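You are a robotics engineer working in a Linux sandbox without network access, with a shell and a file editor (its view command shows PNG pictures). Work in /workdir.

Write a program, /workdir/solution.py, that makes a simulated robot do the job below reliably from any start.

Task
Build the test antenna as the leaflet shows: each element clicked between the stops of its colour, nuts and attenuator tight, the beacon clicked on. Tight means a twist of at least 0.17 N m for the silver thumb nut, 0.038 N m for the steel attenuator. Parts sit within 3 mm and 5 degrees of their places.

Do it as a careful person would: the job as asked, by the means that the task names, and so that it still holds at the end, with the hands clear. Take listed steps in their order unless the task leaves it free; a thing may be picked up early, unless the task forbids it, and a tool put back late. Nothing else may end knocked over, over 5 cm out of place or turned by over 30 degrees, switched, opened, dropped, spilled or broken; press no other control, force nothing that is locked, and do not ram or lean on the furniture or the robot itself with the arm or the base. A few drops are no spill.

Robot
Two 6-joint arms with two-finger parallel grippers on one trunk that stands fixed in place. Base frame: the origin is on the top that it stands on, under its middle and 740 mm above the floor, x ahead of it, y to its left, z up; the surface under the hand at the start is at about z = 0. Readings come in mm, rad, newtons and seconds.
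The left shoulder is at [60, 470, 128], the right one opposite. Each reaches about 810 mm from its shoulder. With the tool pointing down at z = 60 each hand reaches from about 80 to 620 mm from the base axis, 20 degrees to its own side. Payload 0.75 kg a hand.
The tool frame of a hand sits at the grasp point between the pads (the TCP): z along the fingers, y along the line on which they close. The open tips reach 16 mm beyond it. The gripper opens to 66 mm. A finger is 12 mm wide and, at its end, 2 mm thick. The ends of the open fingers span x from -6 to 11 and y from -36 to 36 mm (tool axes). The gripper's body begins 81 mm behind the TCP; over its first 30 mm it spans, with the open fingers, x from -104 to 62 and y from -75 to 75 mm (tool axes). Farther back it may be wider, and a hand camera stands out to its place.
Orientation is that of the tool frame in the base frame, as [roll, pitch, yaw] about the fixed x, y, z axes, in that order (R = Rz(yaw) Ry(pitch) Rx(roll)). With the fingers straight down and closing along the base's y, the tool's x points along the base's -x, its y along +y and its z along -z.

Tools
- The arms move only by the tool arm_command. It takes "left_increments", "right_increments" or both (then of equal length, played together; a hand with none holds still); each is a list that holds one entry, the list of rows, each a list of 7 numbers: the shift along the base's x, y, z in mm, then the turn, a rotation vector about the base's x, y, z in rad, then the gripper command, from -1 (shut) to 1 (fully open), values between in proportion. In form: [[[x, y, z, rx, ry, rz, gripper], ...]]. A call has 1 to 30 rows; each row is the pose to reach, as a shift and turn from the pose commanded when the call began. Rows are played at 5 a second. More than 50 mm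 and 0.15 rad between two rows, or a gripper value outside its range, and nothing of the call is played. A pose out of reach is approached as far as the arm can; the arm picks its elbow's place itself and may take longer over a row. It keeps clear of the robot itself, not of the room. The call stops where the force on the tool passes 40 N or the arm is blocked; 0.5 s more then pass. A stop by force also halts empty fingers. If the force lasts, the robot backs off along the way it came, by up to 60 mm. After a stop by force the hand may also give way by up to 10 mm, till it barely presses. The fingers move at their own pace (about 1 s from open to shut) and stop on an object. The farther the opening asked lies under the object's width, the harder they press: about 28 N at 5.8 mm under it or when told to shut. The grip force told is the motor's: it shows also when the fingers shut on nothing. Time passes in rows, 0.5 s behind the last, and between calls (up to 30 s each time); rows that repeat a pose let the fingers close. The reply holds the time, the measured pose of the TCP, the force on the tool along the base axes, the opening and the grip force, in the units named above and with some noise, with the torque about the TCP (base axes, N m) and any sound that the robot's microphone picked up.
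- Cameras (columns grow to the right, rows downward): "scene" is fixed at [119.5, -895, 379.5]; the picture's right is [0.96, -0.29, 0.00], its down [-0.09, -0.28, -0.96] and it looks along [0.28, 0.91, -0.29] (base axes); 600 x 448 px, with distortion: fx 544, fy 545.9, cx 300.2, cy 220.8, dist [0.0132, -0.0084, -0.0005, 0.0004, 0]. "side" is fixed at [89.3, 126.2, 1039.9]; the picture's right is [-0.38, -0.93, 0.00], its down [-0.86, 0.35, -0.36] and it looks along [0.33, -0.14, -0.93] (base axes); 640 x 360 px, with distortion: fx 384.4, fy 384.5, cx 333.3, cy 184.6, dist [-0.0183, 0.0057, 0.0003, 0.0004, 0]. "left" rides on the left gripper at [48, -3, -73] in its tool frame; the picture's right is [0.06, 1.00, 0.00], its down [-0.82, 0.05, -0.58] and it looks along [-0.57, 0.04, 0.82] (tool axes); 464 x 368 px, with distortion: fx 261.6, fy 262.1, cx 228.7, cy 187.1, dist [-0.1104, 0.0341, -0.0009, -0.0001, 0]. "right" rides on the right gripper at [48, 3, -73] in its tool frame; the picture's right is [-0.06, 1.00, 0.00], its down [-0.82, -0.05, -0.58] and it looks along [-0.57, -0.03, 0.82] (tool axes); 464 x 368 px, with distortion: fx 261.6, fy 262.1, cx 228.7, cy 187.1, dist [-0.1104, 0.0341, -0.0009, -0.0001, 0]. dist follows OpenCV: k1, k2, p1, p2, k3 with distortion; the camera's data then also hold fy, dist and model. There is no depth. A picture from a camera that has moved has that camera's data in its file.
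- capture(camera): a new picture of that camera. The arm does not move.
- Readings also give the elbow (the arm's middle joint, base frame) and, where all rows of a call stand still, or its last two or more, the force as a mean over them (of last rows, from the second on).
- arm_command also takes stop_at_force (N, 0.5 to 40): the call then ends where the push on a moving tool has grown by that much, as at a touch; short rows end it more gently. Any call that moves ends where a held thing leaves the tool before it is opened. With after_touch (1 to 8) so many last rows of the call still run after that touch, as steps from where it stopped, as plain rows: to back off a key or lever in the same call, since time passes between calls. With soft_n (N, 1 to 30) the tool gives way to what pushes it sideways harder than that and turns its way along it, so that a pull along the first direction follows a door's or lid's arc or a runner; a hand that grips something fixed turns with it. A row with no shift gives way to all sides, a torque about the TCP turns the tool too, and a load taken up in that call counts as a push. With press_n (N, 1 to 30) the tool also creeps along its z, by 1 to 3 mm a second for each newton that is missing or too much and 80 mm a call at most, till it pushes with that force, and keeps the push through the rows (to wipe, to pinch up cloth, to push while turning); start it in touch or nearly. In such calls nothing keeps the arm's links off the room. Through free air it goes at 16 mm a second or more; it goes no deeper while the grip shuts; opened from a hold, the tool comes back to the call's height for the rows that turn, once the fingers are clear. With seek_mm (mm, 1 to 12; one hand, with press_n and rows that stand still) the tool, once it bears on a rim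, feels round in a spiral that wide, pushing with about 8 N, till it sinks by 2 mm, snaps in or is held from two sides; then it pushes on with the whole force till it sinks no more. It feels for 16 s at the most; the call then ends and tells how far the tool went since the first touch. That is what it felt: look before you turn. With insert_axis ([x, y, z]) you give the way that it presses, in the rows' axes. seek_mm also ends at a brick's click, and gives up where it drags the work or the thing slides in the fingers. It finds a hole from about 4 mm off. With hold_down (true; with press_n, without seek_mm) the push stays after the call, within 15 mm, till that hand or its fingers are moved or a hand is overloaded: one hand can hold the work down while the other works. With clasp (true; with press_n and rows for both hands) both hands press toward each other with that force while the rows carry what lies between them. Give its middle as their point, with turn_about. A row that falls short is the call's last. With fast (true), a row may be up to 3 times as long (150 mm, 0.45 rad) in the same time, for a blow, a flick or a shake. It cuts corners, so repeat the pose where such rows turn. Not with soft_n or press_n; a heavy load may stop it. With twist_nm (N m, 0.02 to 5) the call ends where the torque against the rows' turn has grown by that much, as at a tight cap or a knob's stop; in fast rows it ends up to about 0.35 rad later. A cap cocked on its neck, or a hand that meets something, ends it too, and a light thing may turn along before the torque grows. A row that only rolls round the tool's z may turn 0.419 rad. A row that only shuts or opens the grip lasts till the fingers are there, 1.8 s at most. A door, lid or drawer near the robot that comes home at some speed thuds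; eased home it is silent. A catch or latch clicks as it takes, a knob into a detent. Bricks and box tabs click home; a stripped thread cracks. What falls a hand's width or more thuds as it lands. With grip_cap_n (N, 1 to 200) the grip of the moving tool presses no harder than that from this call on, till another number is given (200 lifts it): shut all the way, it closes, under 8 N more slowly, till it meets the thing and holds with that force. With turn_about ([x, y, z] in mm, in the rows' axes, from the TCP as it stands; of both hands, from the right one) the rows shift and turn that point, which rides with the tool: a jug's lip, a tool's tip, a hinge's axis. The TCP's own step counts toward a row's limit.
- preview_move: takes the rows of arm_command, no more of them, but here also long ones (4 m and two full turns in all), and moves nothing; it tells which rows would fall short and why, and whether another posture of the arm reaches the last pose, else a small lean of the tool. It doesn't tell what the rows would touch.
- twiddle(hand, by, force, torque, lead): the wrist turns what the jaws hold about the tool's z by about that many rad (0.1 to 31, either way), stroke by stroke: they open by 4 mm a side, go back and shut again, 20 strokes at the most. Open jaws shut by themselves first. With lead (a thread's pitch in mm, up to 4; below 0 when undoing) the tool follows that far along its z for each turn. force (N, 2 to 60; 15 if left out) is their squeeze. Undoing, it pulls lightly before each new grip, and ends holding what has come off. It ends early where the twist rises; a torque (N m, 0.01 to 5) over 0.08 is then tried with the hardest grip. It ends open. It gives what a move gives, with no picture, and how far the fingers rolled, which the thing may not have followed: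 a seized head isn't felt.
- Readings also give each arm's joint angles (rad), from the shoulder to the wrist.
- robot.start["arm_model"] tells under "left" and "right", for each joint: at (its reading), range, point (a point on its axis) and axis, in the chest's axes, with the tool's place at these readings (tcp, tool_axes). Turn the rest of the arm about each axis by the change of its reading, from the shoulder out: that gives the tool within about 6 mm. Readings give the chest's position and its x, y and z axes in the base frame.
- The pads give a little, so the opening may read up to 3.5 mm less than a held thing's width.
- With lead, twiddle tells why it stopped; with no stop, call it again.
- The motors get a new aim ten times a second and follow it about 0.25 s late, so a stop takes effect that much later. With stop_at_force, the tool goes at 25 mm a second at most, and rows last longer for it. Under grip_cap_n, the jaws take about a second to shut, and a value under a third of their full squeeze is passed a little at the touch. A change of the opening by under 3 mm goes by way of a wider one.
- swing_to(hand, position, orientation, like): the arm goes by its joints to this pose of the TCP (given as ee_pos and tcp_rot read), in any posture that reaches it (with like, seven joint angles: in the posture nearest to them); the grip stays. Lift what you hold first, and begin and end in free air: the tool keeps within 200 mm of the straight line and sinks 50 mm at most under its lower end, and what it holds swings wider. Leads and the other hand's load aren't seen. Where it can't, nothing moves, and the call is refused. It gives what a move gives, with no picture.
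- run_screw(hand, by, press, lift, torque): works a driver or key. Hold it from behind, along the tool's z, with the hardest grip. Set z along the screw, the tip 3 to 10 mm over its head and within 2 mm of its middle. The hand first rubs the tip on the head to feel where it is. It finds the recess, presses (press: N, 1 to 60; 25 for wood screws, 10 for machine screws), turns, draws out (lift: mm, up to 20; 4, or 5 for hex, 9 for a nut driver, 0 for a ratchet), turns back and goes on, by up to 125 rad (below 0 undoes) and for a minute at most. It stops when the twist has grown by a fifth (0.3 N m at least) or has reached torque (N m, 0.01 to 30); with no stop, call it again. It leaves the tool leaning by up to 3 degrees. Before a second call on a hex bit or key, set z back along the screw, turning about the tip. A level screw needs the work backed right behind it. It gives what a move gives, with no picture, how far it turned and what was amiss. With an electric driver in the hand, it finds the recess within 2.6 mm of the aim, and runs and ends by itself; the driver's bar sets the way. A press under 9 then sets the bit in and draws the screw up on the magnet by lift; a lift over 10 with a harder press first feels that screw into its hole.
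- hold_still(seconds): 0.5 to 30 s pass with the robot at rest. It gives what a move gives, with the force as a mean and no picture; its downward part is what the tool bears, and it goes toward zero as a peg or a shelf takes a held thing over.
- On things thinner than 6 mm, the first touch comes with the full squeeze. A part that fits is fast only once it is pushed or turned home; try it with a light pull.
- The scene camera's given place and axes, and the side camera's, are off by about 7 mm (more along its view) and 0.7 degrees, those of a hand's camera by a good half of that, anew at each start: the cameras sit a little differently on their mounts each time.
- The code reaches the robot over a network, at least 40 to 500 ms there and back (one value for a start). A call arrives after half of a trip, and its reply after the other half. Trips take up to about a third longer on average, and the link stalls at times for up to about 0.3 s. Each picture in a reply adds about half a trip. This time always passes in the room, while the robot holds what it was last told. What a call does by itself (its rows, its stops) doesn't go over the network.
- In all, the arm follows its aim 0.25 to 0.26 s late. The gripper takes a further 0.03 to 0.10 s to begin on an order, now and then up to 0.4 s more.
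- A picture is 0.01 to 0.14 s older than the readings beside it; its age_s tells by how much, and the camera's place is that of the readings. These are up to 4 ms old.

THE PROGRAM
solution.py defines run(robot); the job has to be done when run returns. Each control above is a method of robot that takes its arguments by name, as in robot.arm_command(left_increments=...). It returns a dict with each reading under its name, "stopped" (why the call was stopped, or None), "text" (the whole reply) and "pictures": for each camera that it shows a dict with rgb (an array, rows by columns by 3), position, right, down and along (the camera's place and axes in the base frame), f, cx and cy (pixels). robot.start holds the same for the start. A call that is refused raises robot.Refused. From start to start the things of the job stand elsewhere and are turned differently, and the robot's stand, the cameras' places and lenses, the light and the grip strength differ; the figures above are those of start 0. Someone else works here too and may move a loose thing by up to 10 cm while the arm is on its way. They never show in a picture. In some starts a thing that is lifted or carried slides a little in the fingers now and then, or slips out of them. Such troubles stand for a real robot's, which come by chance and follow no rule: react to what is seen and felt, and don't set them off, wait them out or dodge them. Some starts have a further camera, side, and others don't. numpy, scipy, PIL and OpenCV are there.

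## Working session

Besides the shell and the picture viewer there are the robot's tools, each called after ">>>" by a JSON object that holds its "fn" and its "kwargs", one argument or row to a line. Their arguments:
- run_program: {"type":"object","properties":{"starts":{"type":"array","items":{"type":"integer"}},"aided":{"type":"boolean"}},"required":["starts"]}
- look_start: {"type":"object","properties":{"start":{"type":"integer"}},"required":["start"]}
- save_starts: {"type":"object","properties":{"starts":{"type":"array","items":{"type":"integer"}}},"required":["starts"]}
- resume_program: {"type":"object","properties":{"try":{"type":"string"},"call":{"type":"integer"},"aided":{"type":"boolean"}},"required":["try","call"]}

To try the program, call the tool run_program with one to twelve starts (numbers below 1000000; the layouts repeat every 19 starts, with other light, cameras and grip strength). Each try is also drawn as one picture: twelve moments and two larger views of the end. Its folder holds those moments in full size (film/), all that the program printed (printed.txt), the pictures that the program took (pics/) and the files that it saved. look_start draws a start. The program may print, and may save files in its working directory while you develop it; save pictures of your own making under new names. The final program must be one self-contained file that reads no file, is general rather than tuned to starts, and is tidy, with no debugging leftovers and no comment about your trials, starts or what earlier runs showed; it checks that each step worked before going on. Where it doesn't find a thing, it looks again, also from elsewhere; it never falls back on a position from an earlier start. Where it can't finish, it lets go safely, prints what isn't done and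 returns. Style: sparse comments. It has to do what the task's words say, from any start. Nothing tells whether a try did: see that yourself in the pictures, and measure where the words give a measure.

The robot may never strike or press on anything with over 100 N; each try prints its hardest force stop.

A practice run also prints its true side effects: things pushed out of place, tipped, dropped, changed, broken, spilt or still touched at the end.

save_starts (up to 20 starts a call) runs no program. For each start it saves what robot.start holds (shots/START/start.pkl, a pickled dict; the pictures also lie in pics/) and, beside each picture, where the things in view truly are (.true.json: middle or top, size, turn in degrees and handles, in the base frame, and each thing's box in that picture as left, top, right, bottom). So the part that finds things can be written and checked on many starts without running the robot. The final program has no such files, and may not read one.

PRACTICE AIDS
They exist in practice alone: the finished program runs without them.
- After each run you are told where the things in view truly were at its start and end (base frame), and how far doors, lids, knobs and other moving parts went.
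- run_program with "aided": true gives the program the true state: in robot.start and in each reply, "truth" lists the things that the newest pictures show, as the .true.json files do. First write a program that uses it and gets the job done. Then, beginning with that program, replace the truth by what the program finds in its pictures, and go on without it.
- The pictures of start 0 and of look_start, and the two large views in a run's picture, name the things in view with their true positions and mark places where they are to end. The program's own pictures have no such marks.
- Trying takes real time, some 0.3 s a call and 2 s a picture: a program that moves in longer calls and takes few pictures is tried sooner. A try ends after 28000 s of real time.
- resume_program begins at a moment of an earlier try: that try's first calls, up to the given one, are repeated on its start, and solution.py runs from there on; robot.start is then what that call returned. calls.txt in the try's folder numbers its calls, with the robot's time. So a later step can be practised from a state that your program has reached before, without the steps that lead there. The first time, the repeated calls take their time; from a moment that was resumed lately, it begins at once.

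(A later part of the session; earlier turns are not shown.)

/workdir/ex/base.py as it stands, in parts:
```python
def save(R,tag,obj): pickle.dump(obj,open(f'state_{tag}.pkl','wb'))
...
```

View /workdir/last_061.png

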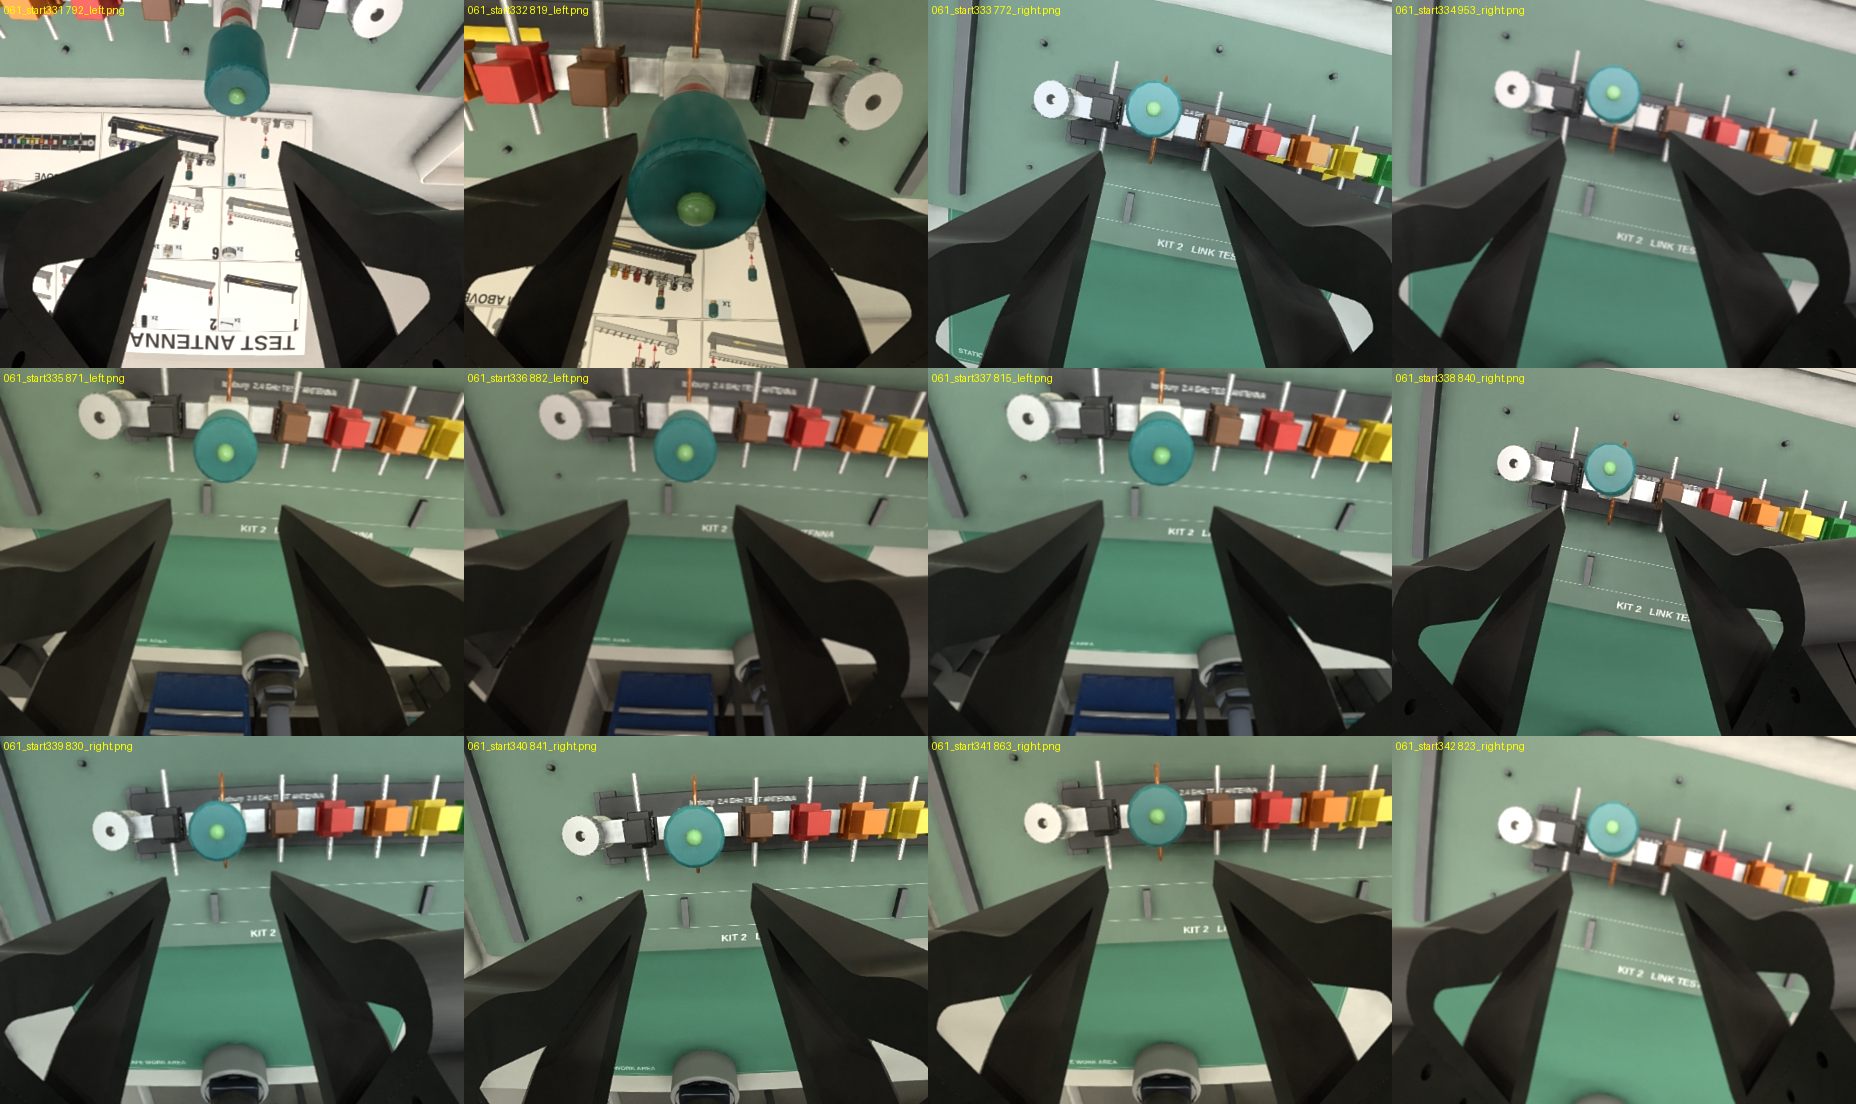

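View /workdir/lastfilm_061.png

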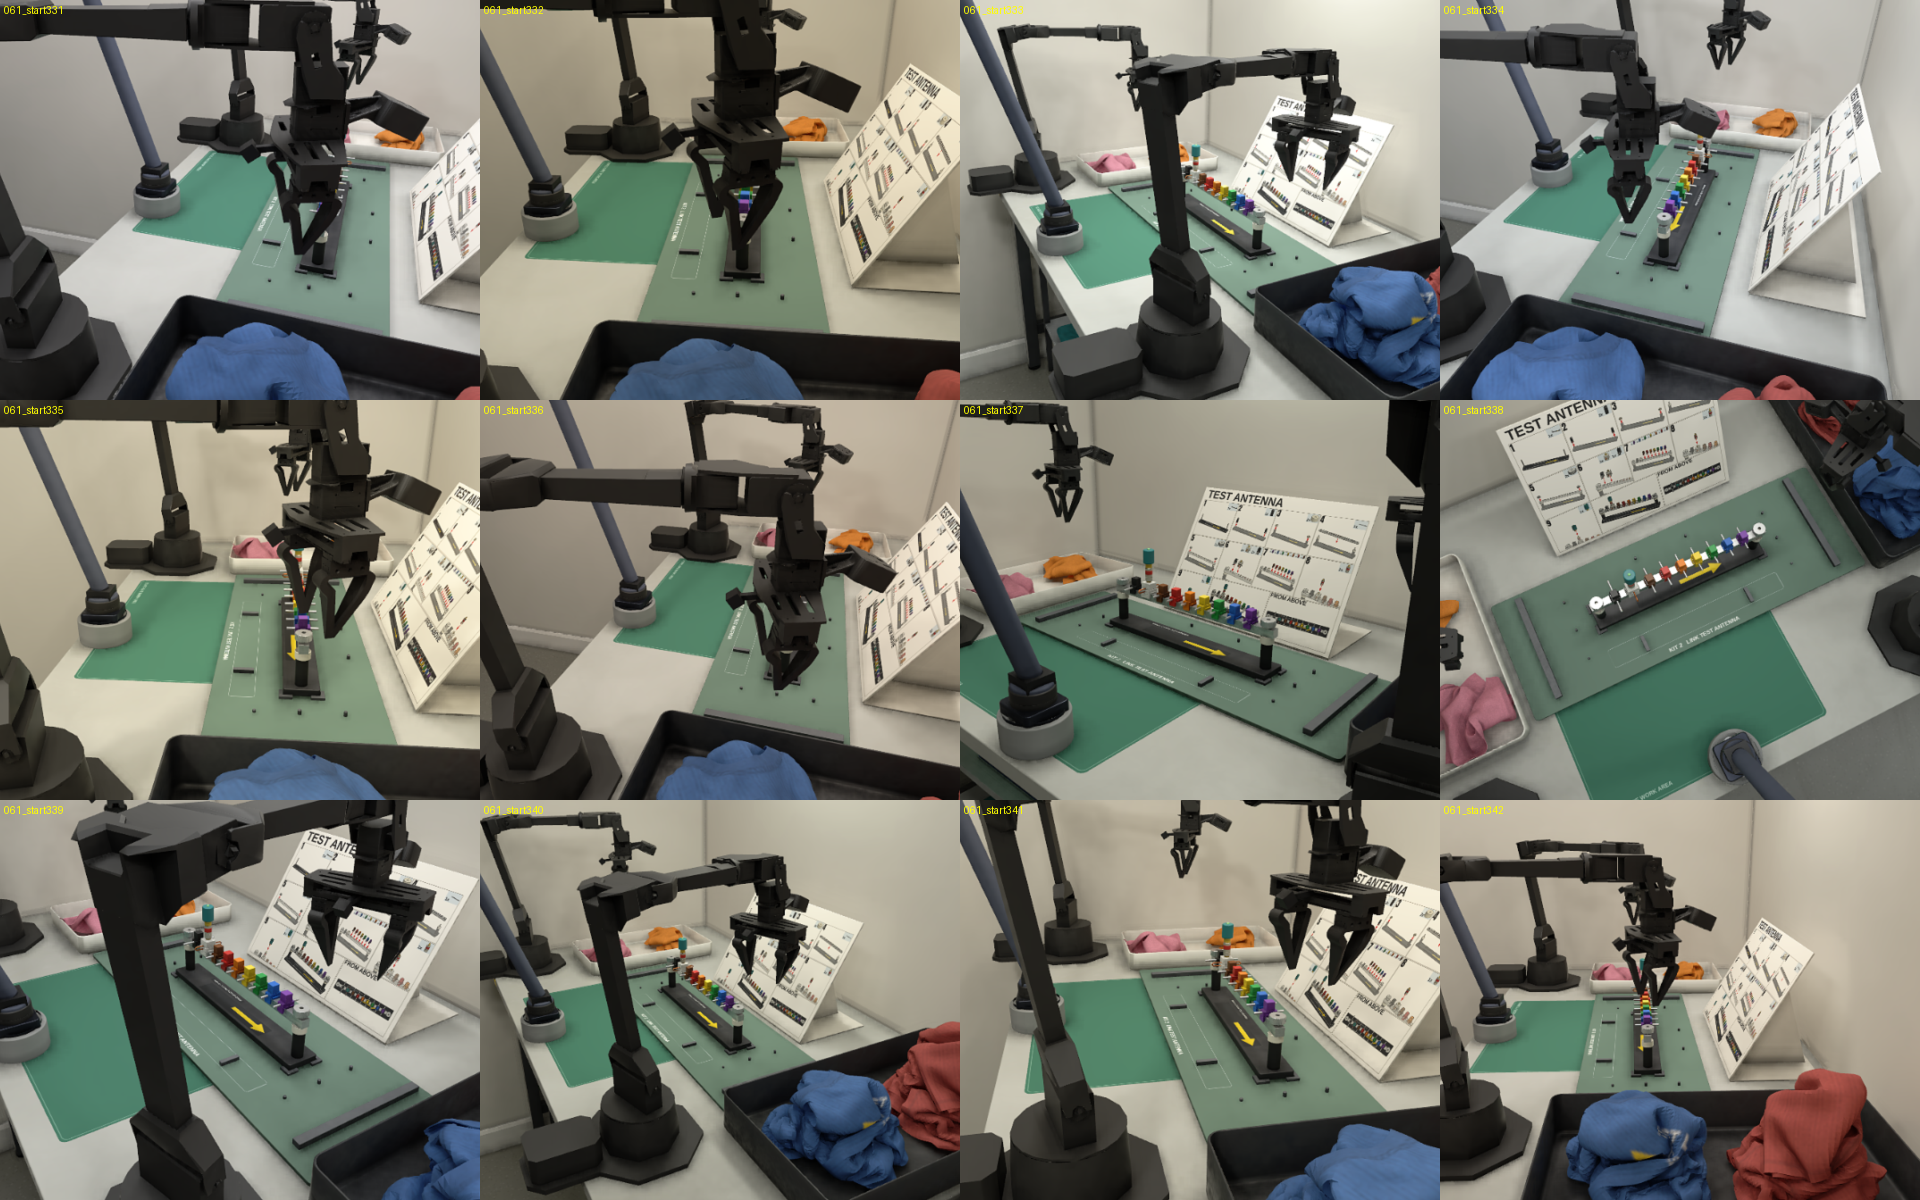

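```bash
cd /workdir && for s in 331 334 337; do echo $s; ls runs/061_start$s/pics/*.png | xargs -n1 basename | tr '\n' ' ' | sed 's/.png//g; s/_left/L/g; s/_right/R/g'; echo; done; cat runs/061_start334/printed.txt | cut -c1-200
```

```text
331
000L 000R 000_scene 000_side 006L 008L 011L 013L 016L 020R 022R 025R 027R 030R 033R 035R 038R 040R 043R 046R 051L 054L 056L 059L 061L 064L 066L 068L 071L 073L 076L 078L 080L 086L 098L 101R 103R 109R 126R 130L 132L 138L 147L 151R 153R 159R 167R 171L 173L 179L 187L 189L 191L 197L 298L 302R 304R 311R 410R 413L 415L 420L 432L 435R 437R 442R 447R 450L 453L 460L 466L 469R 471R 478R 483R 488L 490L 496L 507L 510L 512L 519L 525L 530R 532R 537R 542R 546L 548L 553L 565L 568L 570L 576L 583L 588R 590R 596R 604R 608L 610L 616L 621L 623L 625L 632L 637L 641R 643R 650R 661R 665L 667L 677L 682L 686R 688R 694R 702R 708L 710L 716L 774L 776L 778L 786L 792L 
334
000L 000R 000_scene 000_side 006L 009L 011L 014L 016L 020R 022R 025R 027R 030R 033R 036R 040R 042R 045R 049L 052L 054L 057L 061L 064L 066L 069L 071L 075R 077R 080R 082R 086L 088L 090L 093L 096R 099R 101R 105R 109R 111R 120R 125R 130L 132L 140L 154L 157L 159L 163L 173L 176R 178R 183R 199R 202L 204L 209L 222L 226R 228R 234R 245R 249L 251L 261L 266L 269R 271R 279R 288R 291L 294L 300L 411L 414R 416R 423R 506R 509L 511L 519L 526L 531R 533R 538R 543R 546L 548L 553L 560L 564R 566R 572R 583R 588L 590L 596L 608L 612R 615R 623R 628R 631R 633R 639R 645R 647R 649R 656R 667R 671L 673L 680L 685L 688R 690R 700R 706R 708R 710R 715R 722R 727L 729L 735L 740L 743R 745R 751R 762R 765L 767L 773L 778L 781R 783R 789R 798R 801L 803L 809L 838L 847L 849L 877L 885L 887L 934L 938R 940R 946R 953R 
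337
000L 000R 000_scene 000_side 006L 009L 011L 014L 016L 020R 022R 025R 027R 030R 033R 035R 038R 040R 044L 046L 049L 052L 054L 057L 059L 062L 064L 067L 069L 071L 074L 076L 081R 085L 087L 094L 111L 115R 117R 124R 141R 144L 146L 153L 162L 165R 168R 173R 181R 185L 187L 192L 201L 203L 205L 212L 307L 310R 312R 319R 410R 413L 415L 422L 431L 435R 437R 442R 447R 450L 452L 459L 467L 469L 471L 476L 483L 486L 488L 493L 500L 504R 506R 512R 517R 521L 523L 530L 541L 543L 545L 550L 561L 565R 567R 574R 584R 588L 590L 602L 607L 611R 613R 618R 627R 632L 634L 640L 645L 649R 651R 660R 669R 674L 676L 682L 698L 706L 709L 767L 769L 771L 781L 784L 789L 791L 793L 795L 797L 799L 804L 815L 
Trouble: the post is not in its place
The nut is tight at 0.38 N m.
The nut is tight at 0.36 N m.
Trouble: an element came loose
Trouble: an element came loose
The attenuator is tight at 0.12 N m.
The antenna is built.
```

```bash
cd /workdir && cat > mon.py <<'E'
import sys,glob
from PIL import Image, ImageDraw
out=sys.argv[1]; items=sys.argv[2:]
W,H=464,368
im=Image.new('RGB',(W*4,H*((len(items)+3)//4)))
for i,it in enumerate(items):
    r,s,n=it.split(':')
    f=glob.glob(f'runs/{r}_start{s}/pics/{n}_*.png')[0]
    p=Image.open(f).convert('RGB').resize((W,H))
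    ImageDraw.Draw(p).text((4,4),it,fill=(255,255,0))
    im.paste(p,((i%4)*W,(i//4)*H))
im.save(out)
E
python3 mon.py mon_061a.png 061:331:138 061:331:147 061:334:132 061:334:140 061:334:154 061:334:159 061:334:163 061:334:173 061:337:771 061:337:781 061:337:784 061:337:789 061:337:791 061:337:795 061:337:799 061:337:804
```

```text
(no output)
```

View /workdir/mon_061a.png

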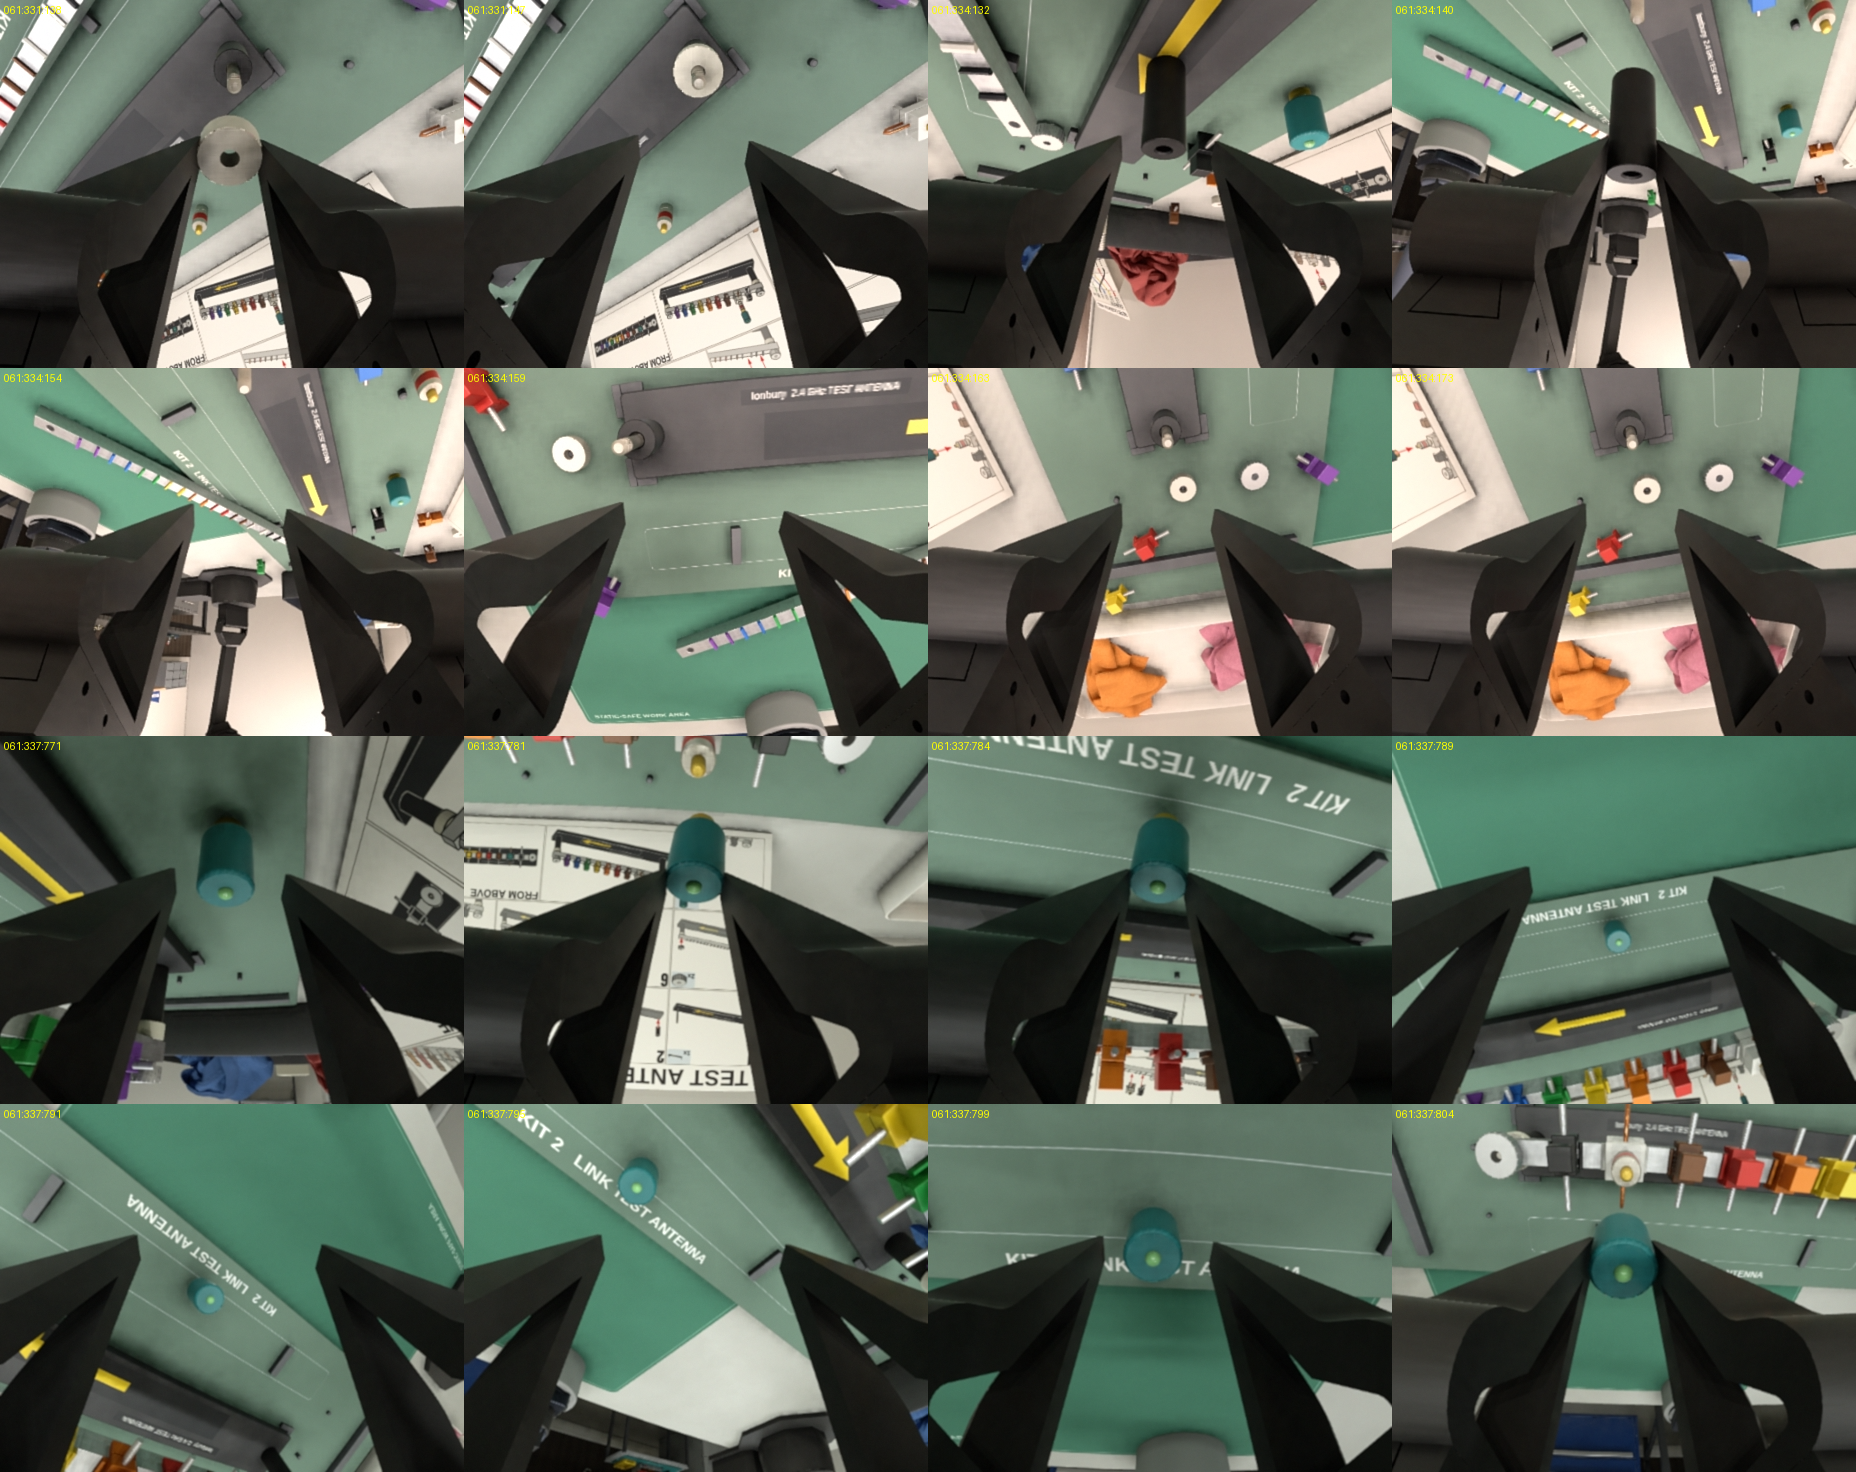

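```bash
cd /workdir && sed -n 1470,1951p solution.py
```

```text
            if best.pick:
                break
        return best

    def route(self, part, picks):
        best, tried = NO_ROUTE, []
        for pick in picks:
            place = self.mount(pick.arm, part, pick.grasp)
            best = cheapest([best, Route(pick.cost + place.cost, pick, place, True)], None)
            if best.cost < min(6, (pick.grasp.pitch / 18) ** 2):
                return best
            tried.append(pick)
        return cheapest([best, self.relay(part, tried)], None)


# ---------------------------------------------------------------- handling parts

# Per screwed part: the turn (rad) that runs it home, the fingertips' height and grip for that, and the final twist.
Thread = namedtuple("Thread", "pitch turn height grip twist")
THREADS = {"nut": Thread(1.0, 38.5, 5.2, 5, 0.22), "attenuator": Thread(0.5, 24.1, 16.5, 1, 0.085)}
FULL_GRIP, STEADY_ELBOW = 200, 1.15


def rooted(T, mm, deg, about):
    """A pose's covariance in its own axes, given along the bench's axes and about a point."""
    return spread(np.array(mm), np.array(deg), inv(T) @ pose(about))


def sunk(arm, part):
    """Whether the fingertips have slid so far down a screwed part that they may catch on what is under it."""
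    return at(arm.tool(), TIP)[2] - part.goal()[2, 3] < (8 if part.bearer else 1.6)


class Worker:
    def __init__(self, scene):
        self.scene = scene

    def sight(self, arm, part, mm):
        """Checks with the hand's camera that a loose part is where it was, and corrects its pose."""
        view, tilted = self.scene.look(arm, part), part.T[2, 2] < 0.999
        deg = (0.3 + tilted, 0.3 + tilted, 0.1 + mm * (tilted or part.kind not in ROUND))
        cov = rooted(part.T, (mm, mm, 0.3 + part.started()), deg, part.middle())
        T, _, score = fit([view], part.shape, part.T, cov, (3 * mm + 3, 5, 3))
        score *= np.sqrt(complexion([view], part.shape, T))
        if score < 0.45 / (1 + part.overlooked) or norm(at(T, part.shape.middle) - part.middle()) > 3 * mm:
            part.lose()
            raise Trouble(f"the {part.name} is no longer where it was")
        part.T = T

    def inspect_hold(self, arm):
        """Measures how the part sits in the fingers, where it may have slid."""
        view, shape = self.scene.look(arm), arm.held.shape
        T0, pads = view.tool @ arm.hold, inv(arm.hold) @ pose(TIP - 5 * EZ)
        T, _, score = fit([view], shape, T0, spread(np.array([1.5, 0.6, 0.7]), np.array([1, 2, 0.6]), pads), (8, 4, 3))
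        loose = spread(np.array([2, 0.6, 4]), np.array([1, 8, 0.6]), pads)
        for slide, swing in itertools.product((0, 3, 6), (0, -10, 10)):
            start = shifted(turned(T0, rot(view.tool[:3, 1] * swing * DEG), at(T0, pads[:3, 3])), -slide * EZ)
            slid, _, other = fit([view], shape, T0, loose, (9, 4, 3), start)
            if other - 0.1 > score:
                T, score = slid, other - 0.1
        if score < 0.35:
            raise Trouble(f"the {arm.held.name} doesn't sit right in the fingers")
        arm.hold = inv(view.tool) @ T
        view.screens.append((shape, T))
        return view

    def seize(self, part, stand, tool):
        arm, grasp = stand.arm, stand.grasp
        arm.line(backed(tool, 2), pace=6)
        arm.settle(backed(tool, 0.7), mm=(0.8, 0.8, 1.3), deg=(1.5, 1.5, 1.5))
        if norm(at(arm.tool(), TIP) - at(tool, TIP)) > 4.5:
            part.lose()
            raise Trouble(f"something is in the way of the fingers at the {part.name}")
        self.shut(arm, part, grasp, FULL_GRIP)
        miss = at(inv(arm.tool()) @ tool, TIP) - TIP
        arm.held, arm.grasp, arm.hold = part, grasp, shifted(inv(grasp.tool), miss * [0.7, 0, 1])

    def shut(self, arm, part, grasp, force):
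        arm.grip(0, grip_cap_n=force)
        if not -4.5 < arm.gap - grasp.width < 1.5:
            part.lose()
            raise Trouble(f"the fingers didn't shut on the {part.name} as they should")

    def take(self, part, pick):
        arm, relative = pick.arm, inv(part.T) @ pick.tool
        self.scene.fly(arm, backed(pick.tool, STANDOFF), pick.opening)
        self.sight(arm, part, 3)
        arm.line(backed(part.T @ relative, 16))
        self.sight(arm, part, 1.5)
        self.seize(part, pick, part.T @ relative)
        arm.line(shifted(part.T @ relative, LIFT * EZ), pace=7)

    def release(self, arm, opening):
        arm.held.T = arm.tool() @ arm.hold
        arm.held = None
        arm.grip(opening)

    def set_down(self, place):
        arm = place.arm
        part, goal = arm.held, place.tool @ inv(place.grasp.tool)
        self.scene.fly(arm, shifted(place.tool, LIFT * EZ))
        self.inspect_hold(arm)
        tool = goal @ inv(arm.hold)
        arm.line(shifted(tool, 5 * EZ), pace=7)
        arm.line(shifted(tool, -0.5 * EZ), pace=3, touching=True)
        self.release(arm, place.opening)
        arm.line(backed(tool, STANDOFF), pace=10)
        part.T = goal
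        self.sight(arm, part, 3)

    def aim(self, arm, goal):
        """The tool pose that seats the held part, from one picture of the part and of its place."""
        part, view = arm.held, self.inspect_hold(arm)
        if part.bearer:
            shape, T0, cov = part.bearer.shape, part.bearer.T, ((1, 1, 0.4), 0.1)
        elif part.kind == "boom":
            shape, T0, cov = BENCH, HERE, (1, 0.3)
        else:
            shape, T0, cov = STUD, pose((*part.seat[:2, 3], STUD_TOP)), ((0.8, 0.8, 0.3), 0.01)
        view.screens = [solid for solid in view.screens if solid[0] not in (shape, BENCH)]
        T, _, score = fit([view], shape, T0, rooted(T0, *cov, goal[:3, 3] + part.lead * EZ), (6, 3, 3))
        if score < 0.35 and part.bearer:
            part.bearer.lose()
            raise Trouble(f"the {part.bearer.name} is not in its place")
        return (T @ inv(T0) if score > 0.35 else HERE) @ goal @ inv(arm.hold)

    def lower(self, arm, seat, height, pace=3.0):
        """Lowers the tool to a height over its seat. Gives how far above that it stays."""
        arm.line(shifted(seat, height * EZ), pace=pace, touching=True)
        return (arm.tool() - seat)[2, 3] - height

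    def stir(self, arm, seat, height, radius):
        """Feels for the way in, round a small circle, pressing lightly."""
        swing = radius / STUD_Y * (arm.held.kind == "boom")
        circle = [turned(shifted(seat, [radius * np.cos(a), radius * np.sin(a), height]),
                         rot(swing * np.sin(2.5 * a) * EZ), seat[:3, 3]) for a in np.arange(10) * np.pi / 4]
        arm.play([arm.joints(T) for T in circle + [shifted(seat, height * EZ)]], touching=True)
        return (arm.tool() - seat)[2, 3] - height

    def slide_on(self, arm, seat, above):
        first = min(arm.held.lead - 7, above - 2)
        for height in np.linspace(first, -0.5, int(first / 18) + 2):
            short = self.lower(arm, seat, height, 3 if height == first else 6)
            if short > 3 and all(self.stir(arm, seat, height + max(short - 4, 0), r) > 3 for r in (1.5, 2.5)):
                return False
        return (arm.tool() - seat)[2, 3] < 3

    def click_on(self, arm, seat, above):
        self.lower(arm, seat, min(above, 2))
        for press in (4, 7, 10, 14, 18):
            arm.bear(press)
            short = (arm.tool() - seat)[2, 3]
            if "snap" not in arm.heard and arm.held.kind != "beacon" and press > 4 and short > 2.5:
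                short = self.stir(arm, seat, 0, 1.5)
            if "snap" in arm.heard or short > 6:
                break
        return "snap" in arm.heard or arm.held.was_home and short < 3

    def start_on(self, arm, seat, above):
        thread = THREADS[arm.held.kind]
        arm.held.slack, rest = thread.turn, thread.pitch * thread.turn / (2 * np.pi)
        self.lower(arm, seat, min(rest + 1.5, above), 2)
        for press in (4, 5, 7):
            sank, low = arm.bear(press), (arm.tool() - seat)[2, 3] < rest + min(1.7 + 0.3 * arm.held.balks, 2.8)
            if low and sank < 0.3:
                break
        return low

    def regrip(self, place, part, roll, pad, lean=0):
        """Takes a light hold of a part on its thread, with the hand rolled so and the part that far in on the pads.

        The arm is steadier with its elbow bent, and the hand may lean by so many degrees for that."""
        arm, thread = place.arm, THREADS[part.kind]
        height = part.goal()[2, 3] + thread.pitch * max(part.slack, 0) / (2 * np.pi) + thread.height + TIP[2]
        q = arm.nearest(pose((*part.T[:2, 3], height), DOWN), STEADY_ELBOW, lean)
        unrolled = arm.tool(q + ROLL * (arm.q - q))
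        if angle(unrolled[:3, 2], arm.tool()[:3, 2]) > 4:
            arm.line(unrolled, pace=0.6, opening=place.grasp.width + 20)
        if sunk(arm, part):
            arm.line(shifted(unrolled, (-2 if part.bearer else 1) * EZ), pace=5)
        arm.roll(roll, opening=place.grasp.width + 10)
        tool = arm.tool(q + ROLL * (roll - q[5])) @ pose(-pad * EX)
        arm.settle(tool, PADS, mm=(0.6, 0.35, 2) if part.bearer else (0.6, 0.6, 1.2), deg=(1, 1, 5), tries=10)
        self.shut(arm, part, place.grasp, thread.grip)

    def turn(self, arm, part, by, pace, press, **options):
        start = arm.q[5]
        stop = "pop" not in arm.heard and arm.roll(start - arm.side * by, pace, press, touching=True, **options)
        part.slack -= abs(arm.q[5] - start)
        part.wound += abs(arm.q[5] - start)
        if "pop" in arm.heard:
            raise Trouble("an element came loose")
        return stop

    def run_down(self, place, part, roll):
        """One light stroke. Tells whether resistance stopped it."""
        arm = place.arm
        pace, press, lean = (0.13, 1.5, 10) if part.bearer else (0.41, 0, 0)
        self.regrip(place, part, roll, 0, lean)
        stop = self.turn(arm, part, min(WOUND + arm.side * roll, part.slack - 1), pace, press, twist_nm=0.11)
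        arm.grip(place.grasp.width + 10)
        return bool(stop) and SLIPPED not in stop

    def tighten(self, place, part, roll):
        """One hard stroke in small steps, until three readings in a row, or fewer high ones, show the twist."""
        arm, twist, proof = place.arm, THREADS[part.kind].twist, 0
        self.regrip(place, part, roll + 0.2 * arm.side, 1.2)
        arm.bear(4, grip_cap_n=FULL_GRIP)
        while proof < 3 * twist and (proof or arm.side * (roll - arm.q[5]) < 1) and not sunk(arm, part):
            if self.turn(arm, part, 0.15, 0.055, 4):
                raise Trouble(f"the fingers lost the {part.name}")
            proof = proof + arm.twist if arm.twist > twist and not sunk(arm, part) else 0
        if proof:
            print(f"The {part.name} is tight at {arm.twist:.2f} N m.")
        arm.grip(place.grasp.width + 10)
        return proof > 0

    def screw_home(self, place, part):
        """The dipole's clip lets go along the boom, so on what it bears the fingers shut only across the boom."""
        arm, side = place.arm, place.arm.side
        across = arm.joints(pose(part.T[:3, 3], DOWN))[5] % np.pi - np.pi / 2
        wound = across + side * np.pi * (abs(across + side * np.pi) < WOUND) if part.bearer else side * WOUND
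        for _ in range(30):
            if (part.slack < 1.5 or self.run_down(place, part, wound)) and self.tighten(place, part, across):
                arm.line(shifted(arm.tool(), 8 * EZ), pace=5, opening=place.opening)
                return arm.roll(arm.joints(place.tool)[5])
        part.lose()
        raise Trouble(f"the {part.name} doesn't get tight")

    def draw_back(self, place, part):
        arm, clear = place.arm, place.arm.tool()
        clear[2, 3] = max(clear[2, 3], place.tool[2, 3] + part.lead + 4)
        arm.play(arm.straight(arm.tool(), clear, 10) + arm.straight(clear, hover(part, place.tool), 10))

    def fasten(self, place, seat):
        """Slides, clicks or screws the held part home and draws back; if it doesn't go, with the part."""
        arm, part, arm.heard = place.arm, place.arm.held, ""
        how = self.start_on if part.kind in SCREWS else self.click_on if part.bearer else self.slide_on
        if not how(arm, seat, (arm.tool() - seat)[2, 3]):
            part.balks += 1
            return self.draw_back(place, part)
        self.release(arm, place.opening)
        return self.conclude(place, part)

    def conclude(self, place, part):
        if part.kind in SCREWS:
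            self.screw_home(place, part)
        part.T, part.mounted, part.was_home = part.goal(), True, True
        self.draw_back(place, part)
        self.confirm([self.scene.look(place.arm, part)], part)

    def mount(self, place):
        arm = place.arm
        part, goal = arm.held, place.tool @ inv(place.grasp.tool)
        self.scene.fly(arm, hover(part, place.tool))
        for _ in range(4):
            seat = self.aim(arm, goal)
            arm.line(shifted(seat, (part.lead + 5) * EZ), pace=7)
            arm.settle(shifted(seat, (part.lead + 3.5) * EZ), arm.hold[:3, 3], (0.5, 0.5, 2),
                       (0.3, 1, 0.15) if part.kind == "boom" else (1, 1, 1))
            self.fasten(place, seat)
            if part.mounted:
                return
        raise Trouble(f"the {part.name} doesn't go on")

    def finish(self, part, place):
        """Takes hold of a part that already sits on its place, and fastens it."""
        arm = place.arm
        self.scene.fly(arm, hover(part, place.tool), place.opening)
        self.sight(arm, part, 1.5)
        tool = shifted(place.tool, (part.T - part.goal())[:3, 3])
        drop = (place.tool - tool)[2, 3] * EZ
        arm.line(shifted(tool, drop + (part.lead + 5) * EZ), pace=10)
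        if part.kind in SCREWS:
            arm.line(tool, pace=6)
            arm.heard = ""
            return self.conclude(place, part)
        self.seize(part, place, tool)
        self.fasten(place, shifted(arm.tool(), drop))
        return part.mounted or self.mount(place)

    def confirm(self, views, part):
        goal = part.goal()
        T, _, score = fit(views, part.shape, goal, rooted(goal, (1, 1, 1), (1, 1, 1), goal[:3, 3]), (9, 5, 3))
        if score < 0.4 or norm(at(T, part.shape.middle) - part.middle()) > 5:
            part.lose()
            raise Trouble(f"the {part.name} is not in its place")


# ---------------------------------------------------------------- the job


PATIENCE = 16


class Job:
    def __init__(self, robot):
        self.scene = Scene(robot)
        self.parts, self.planner, self.worker = self.scene.parts, Planner(self.scene), Worker(self.scene)
        self.attenuator, self.suspects = self.parts[-2], []

    def search(self, views, region, kinds):
        return Search(views, np.clip(region, *REGION), self.scene.solids(self.scene.arms[0])[1:-1]).find(kinds)

    def lost(self):
        return [part for part in self.parts if part.T is None]

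    def survey(self, region, distance, views=()):
        """Looks a region over for the parts whose places aren't known, and closer at what is in doubt."""
        scene = self.scene
        new = scene.scan(scene.spots(np.clip(region, *REGION)), distance, views)
        for arm in scene.arms * bool(views):
            arm.calibrate([view for view in new if view.arm is arm], (6, 4, 3))
        views = [*views, *new]
        for view in views:
            view.arm.pose_view(view)
        for part in scene.loose():
            if np.all(np.clip(part.middle()[:2], *region) == part.middle()[:2]):
                near = nearest_views(views, part.shape, part.T)
                if near and refine(near, part.kind, part.T)[0] < DOUBTFUL:
                    part.lose()
        found = self.search(views, region, [part.kind for part in self.lost()])
        for kind, score, T in sorted(found, key=lambda thing: -thing[1]):
            shape = SHAPES[kind]
            if kind == "boom":
                score, T = refine(scene.scan(at(T, box(range(-180, 181, 60), 8, (15,))), 220, most=4), kind, T)
            elif score < 0.72 or T[2, 2] < 0.999:
                middle = at(T, shape.middle)
                close = scene.scan(middle + box(18, 18, (0, 14)), 170, most=3) + nearest_views(views, shape, T)
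                _, score, T = (self.search(close, middle[:2] + [[-28], [28]], [kind]) + [(kind, 0, T)])[0]
            if score > 0.5:
                next(part for part in self.lost() if part.kind == kind).T = T

    def look_in_place(self, part):
        """Poses that fit a part on its way into its place; the top-heavy pair may also lie tipped along the boom."""
        goal, shape = part.goal(), part.shape
        views = self.scene.scan(at(goal, shape.middle) + box(16, 16, (5, part.lead + 10)), 170, most=3)
        starts = [(shifted(goal, height * EZ), spread(2, 3)) for height in np.arange(0, part.lead + 3, 3)]
        for tilt, slide in itertools.product((-85, -65, -45, -25, 25, 45, 65, 85) * (part.kind == PAIR), range(-14, 15, 7)):
            start = shifted(turned(goal, rx(tilt), at(goal, 20 * EZ)), [0, slide, 3])
            starts.append((start, spread(4, 8, pose(shape.middle))))
        for start, cov in starts * bool(views):
            T, _, score = fit(views, shape, start, cov, (8, 4, 3))
            yield score * np.sqrt(complexion(views, shape, T)), T

    def seek(self, part):
        if part.last_seen is not None and norm((part.last_seen - part.goal()[:3, 3])[:2]) < 30:
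            score, T = max(self.look_in_place(part), key=lambda option: option[0], default=(0, None))
            part.T = T if score > 0.5 else None
        if part.T is None and part.last_seen is not None:
            self.survey(part.last_seen[:2] + [[-125], [125]], 220)
        for distance in (280, 220):
            if part.T is None:
                self.survey(REGION, distance)
        if part.T is None:
            raise Trouble(f"the {part.name} is nowhere to be seen")
        unmoved = part.last_seen is not None and norm(part.middle() - part.last_seen) < 8
        part.overlooked = (part.overlooked + 1) * unmoved

    def carry(self, part, route):
        part.failed_picks.append(route.pick)
        self.worker.take(part, route.pick)
        part.failed_picks.clear()
        (self.worker.mount if route.mounts else self.worker.set_down)(route.place)

    def move_aside(self, part):
        route = self.planner.relay(part, list(self.planner.picks(part)))
        if route.pick:
            self.carry(part, route)
        return bool(route.pick)

    def hemmed_in(self, part):
        """Whether the antenna will be in the way of taking a part up when its turn comes."""
        if part.mounted or part.T is None or np.any(abs(part.middle()[:2] - [BASE_X, 0]) > [110, 260]):
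            return False
        now, then = [cheapest(itertools.islice(self.planner.picks(part, more), 12), NO_STANCE).cost
                     for more in ([], self.planner.antenna(part))]
        return then > now + 2

    def advance(self, part):
        """Takes one step toward having a part mounted."""
        if part.T is None:
            return self.seek(part)
        place = cheapest(self.planner.mounts(part), None) if part.started() else NO_STANCE
        if place.arm:
            return self.worker.finish(part, place)
        if part.kind == "boom":
            for other in filter(self.hemmed_in, self.parts[self.parts.index(part) + 1:]):
                self.move_aside(other)
        route = self.planner.route(part, self.planner.picks(part))
        if route.pick:
            return self.carry(part, route)
        loose = [other for other in self.scene.loose() if other is not part]
        for other in sorted(loose, key=lambda p: apart(p.shape, p.T, part.shape, part.T)):
            if apart(other.shape, other.T, part.shape, part.T) < FAR and self.move_aside(other):
                return None
        part.lose()
        raise Trouble(f"no hand can take the {part.name}")

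    def recover(self):
        """Sets down what a hand still holds, and draws the hand back."""
        for arm in self.scene.arms:
            part = arm.held
            if part and arm.gap > 6:
                with reporting():
                    self.scene.rise(arm)
                    part.T = arm.tool() @ arm.hold
                    route = self.planner.relay(part, [Stance(0, arm, arm.grasp, None, None)])
                    if route.place:
                        self.worker.set_down(route.place)
            if arm.held:
                self.worker.release(arm, arm.grasp.width + 12)
                part.lose()
            elif not arm.opening:
                arm.grip(max(arm.gap + 10, 30))
            if not arm.parked:
                self.scene.rise(arm)

    def mind_pops(self):
        """While fewer clicks hold than parts are clicked on, takes one near the pop as loose, to be pressed home again."""
        arms = self.scene.arms
        clicked = [part for part in self.parts if part.mounted and part.bearer and part.kind not in SCREWS]
        for arm in arms:
            while arm.pops:
                tip = at(arm.tool(arm.pops.pop()), TIP)
                self.suspects[:0] = sorted(clicked, key=lambda part: norm((part.middle() - tip)[:2]) // 10)[:3]
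        missing = len(clicked) - sum(arm.clicks for arm in arms)
        if missing > 0 and self.suspects:
            self.suspects.pop(0).mounted = False
        else:
            arms[0].clicks += max(missing, 0)
            self.suspects = []

    def mind_pair(self):
        """A dipole that is loose with the attenuator screwed on it counts as one piece with that, till it is back."""
        dipole, attenuator = self.attenuator.bearer, self.attenuator
        if dipole.kind != PAIR and not dipole.mounted and attenuator.wound > 2:
            self.parts.remove(attenuator)
            dipole.become(PAIR)
        elif dipole.kind == PAIR and dipole.mounted:
            self.parts.insert(-1, attenuator)
            dipole.become("white")

    def undone(self):
        return [part for part in self.parts if not part.mounted]

    def begin(self):
        """Finds the bench and the parts. Of two like parts, the one further left is for the left stud."""
        self.survey(REGION, 280, self.scene.calibrate())
        if self.lost():
            self.survey(REGION, 230)
        for a, b in zip(self.parts, self.parts[1:]):
            if a.kind == b.kind and b.T is not None and a.T is not None and a.T[1, 3] < b.T[1, 3]:
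                a.T, b.T = b.T, a.T

    def build(self):
        self.begin()
        steps = dict.fromkeys(self.parts, 0)
        while self.undone() and max(steps.values()) < PATIENCE:
            part = self.undone()[0]
            steps[part] += 1
            try:
                self.advance(part)
            except Trouble as trouble:
                print("Trouble:", trouble)
                with reporting():
                    self.recover()
            self.mind_pops()
            self.mind_pair()

    def leave(self):
        for arm in self.scene.arms:
            if not arm.parked:
                self.scene.park(arm)


def run(robot):
    job = Job(robot)
    for stage in (job.build, job.leave):
        with reporting():
            stage()
    print("Not done: " + ", ".join(part.name for part in job.undone()) if job.undone() else "The antenna is built.")
```

```bash
cd /workdir && sed -n 1,40p solution.py; echo ......; grep -n '#' solution.py | head -60; echo ......; grep -n -i -E 'open\(|pickle|truth|np\.load|np\.save|imwrite|imread|os\.|sys\.|time\.sleep|start [0-9]|trial|earlier run|debug|TODO' solution.py; echo ......; grep -n 'print(' solution.py
```

```text
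"""Builds the test antenna: posts, bushes, boom, nuts, elements, attenuator and beacon."""
import contextlib
import copy
import itertools
from collections import namedtuple

import cv2
import numpy as np
from scipy.spatial import ConvexHull
from scipy.spatial.transform import Rotation

cv2.setNumThreads(1)

# ---------------------------------------------------------------- geometry (mm, poses are 4 x 4)

EX, EY, EZ = np.eye(3)
DEG = np.pi / 180
DOWN = np.diag([-1.0, 1.0, -1.0])
norm = np.linalg.norm


def unit(v):
    v = np.asarray(v, float)
    return v / (norm(v, axis=-1, keepdims=True) + 1e-12)


def skew(v):
    return np.array([[0, -v[2], v[1]], [v[2], 0, -v[0]], [-v[1], v[0], 0]])


def rot(v):
    return cv2.Rodrigues(np.array(v, float))[0]


def rotvec(R):
    return Rotation.from_matrix(R[:3, :3]).as_rotvec()


def rx(deg):
    return rot(EX * deg * DEG)
......
14:# ---------------------------------------------------------------- geometry (mm, poses are 4 x 4)
100:# ---------------------------------------------------------------- solids
218:# ---------------------------------------------------------------- the kit, in the bench's frame
220:# Per material: range of log brightness, log(R/G), log(B/G), spread along and across that hue.
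237:# Per element: the middle of its stops along the boom, and its length.
301:# The tray, the bin and its heap, the leaflet's prop, the wall.
315:# The fingers' rail, the camera, the bracket opposite, the wrist.
325:# ---------------------------------------------------------------- pictures
466:# ---------------------------------------------------------------- an arm
589:    # ---- moves
731:    # ---- pictures
837:# ---------------------------------------------------------------- finding parts
1083:# ---------------------------------------------------------------- the leaflet's steps, and ways to hold each part
1086:# Per kind, where to hold it: direction, height of the fingertips, width, and the steepest grasp that can mount it.
1158:# ---------------------------------------------------------------- the scene: room to move, places to look from
1190:    # ---- travel
1261:    # ---- looking
1350:# ---------------------------------------------------------------- planning grasps
1485:# ---------------------------------------------------------------- handling parts
1487:# Per screwed part: the turn (rad) that runs it home, the fingertips' height and grip for that, and the final twist.
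1759:# ---------------------------------------------------------------- the job
......
329:    """Log brightness and two log colour ratios."""
......
488:        print("Trouble:", trouble)
1683:            print(f"The {part.name} is tight at {arm.twist:.2f} N m.")
1934:                print("Trouble:", trouble)
1951:    print("Not done: " + ", ".join(part.name for part in job.undone()) if job.undone() else "The antenna is built.")
```

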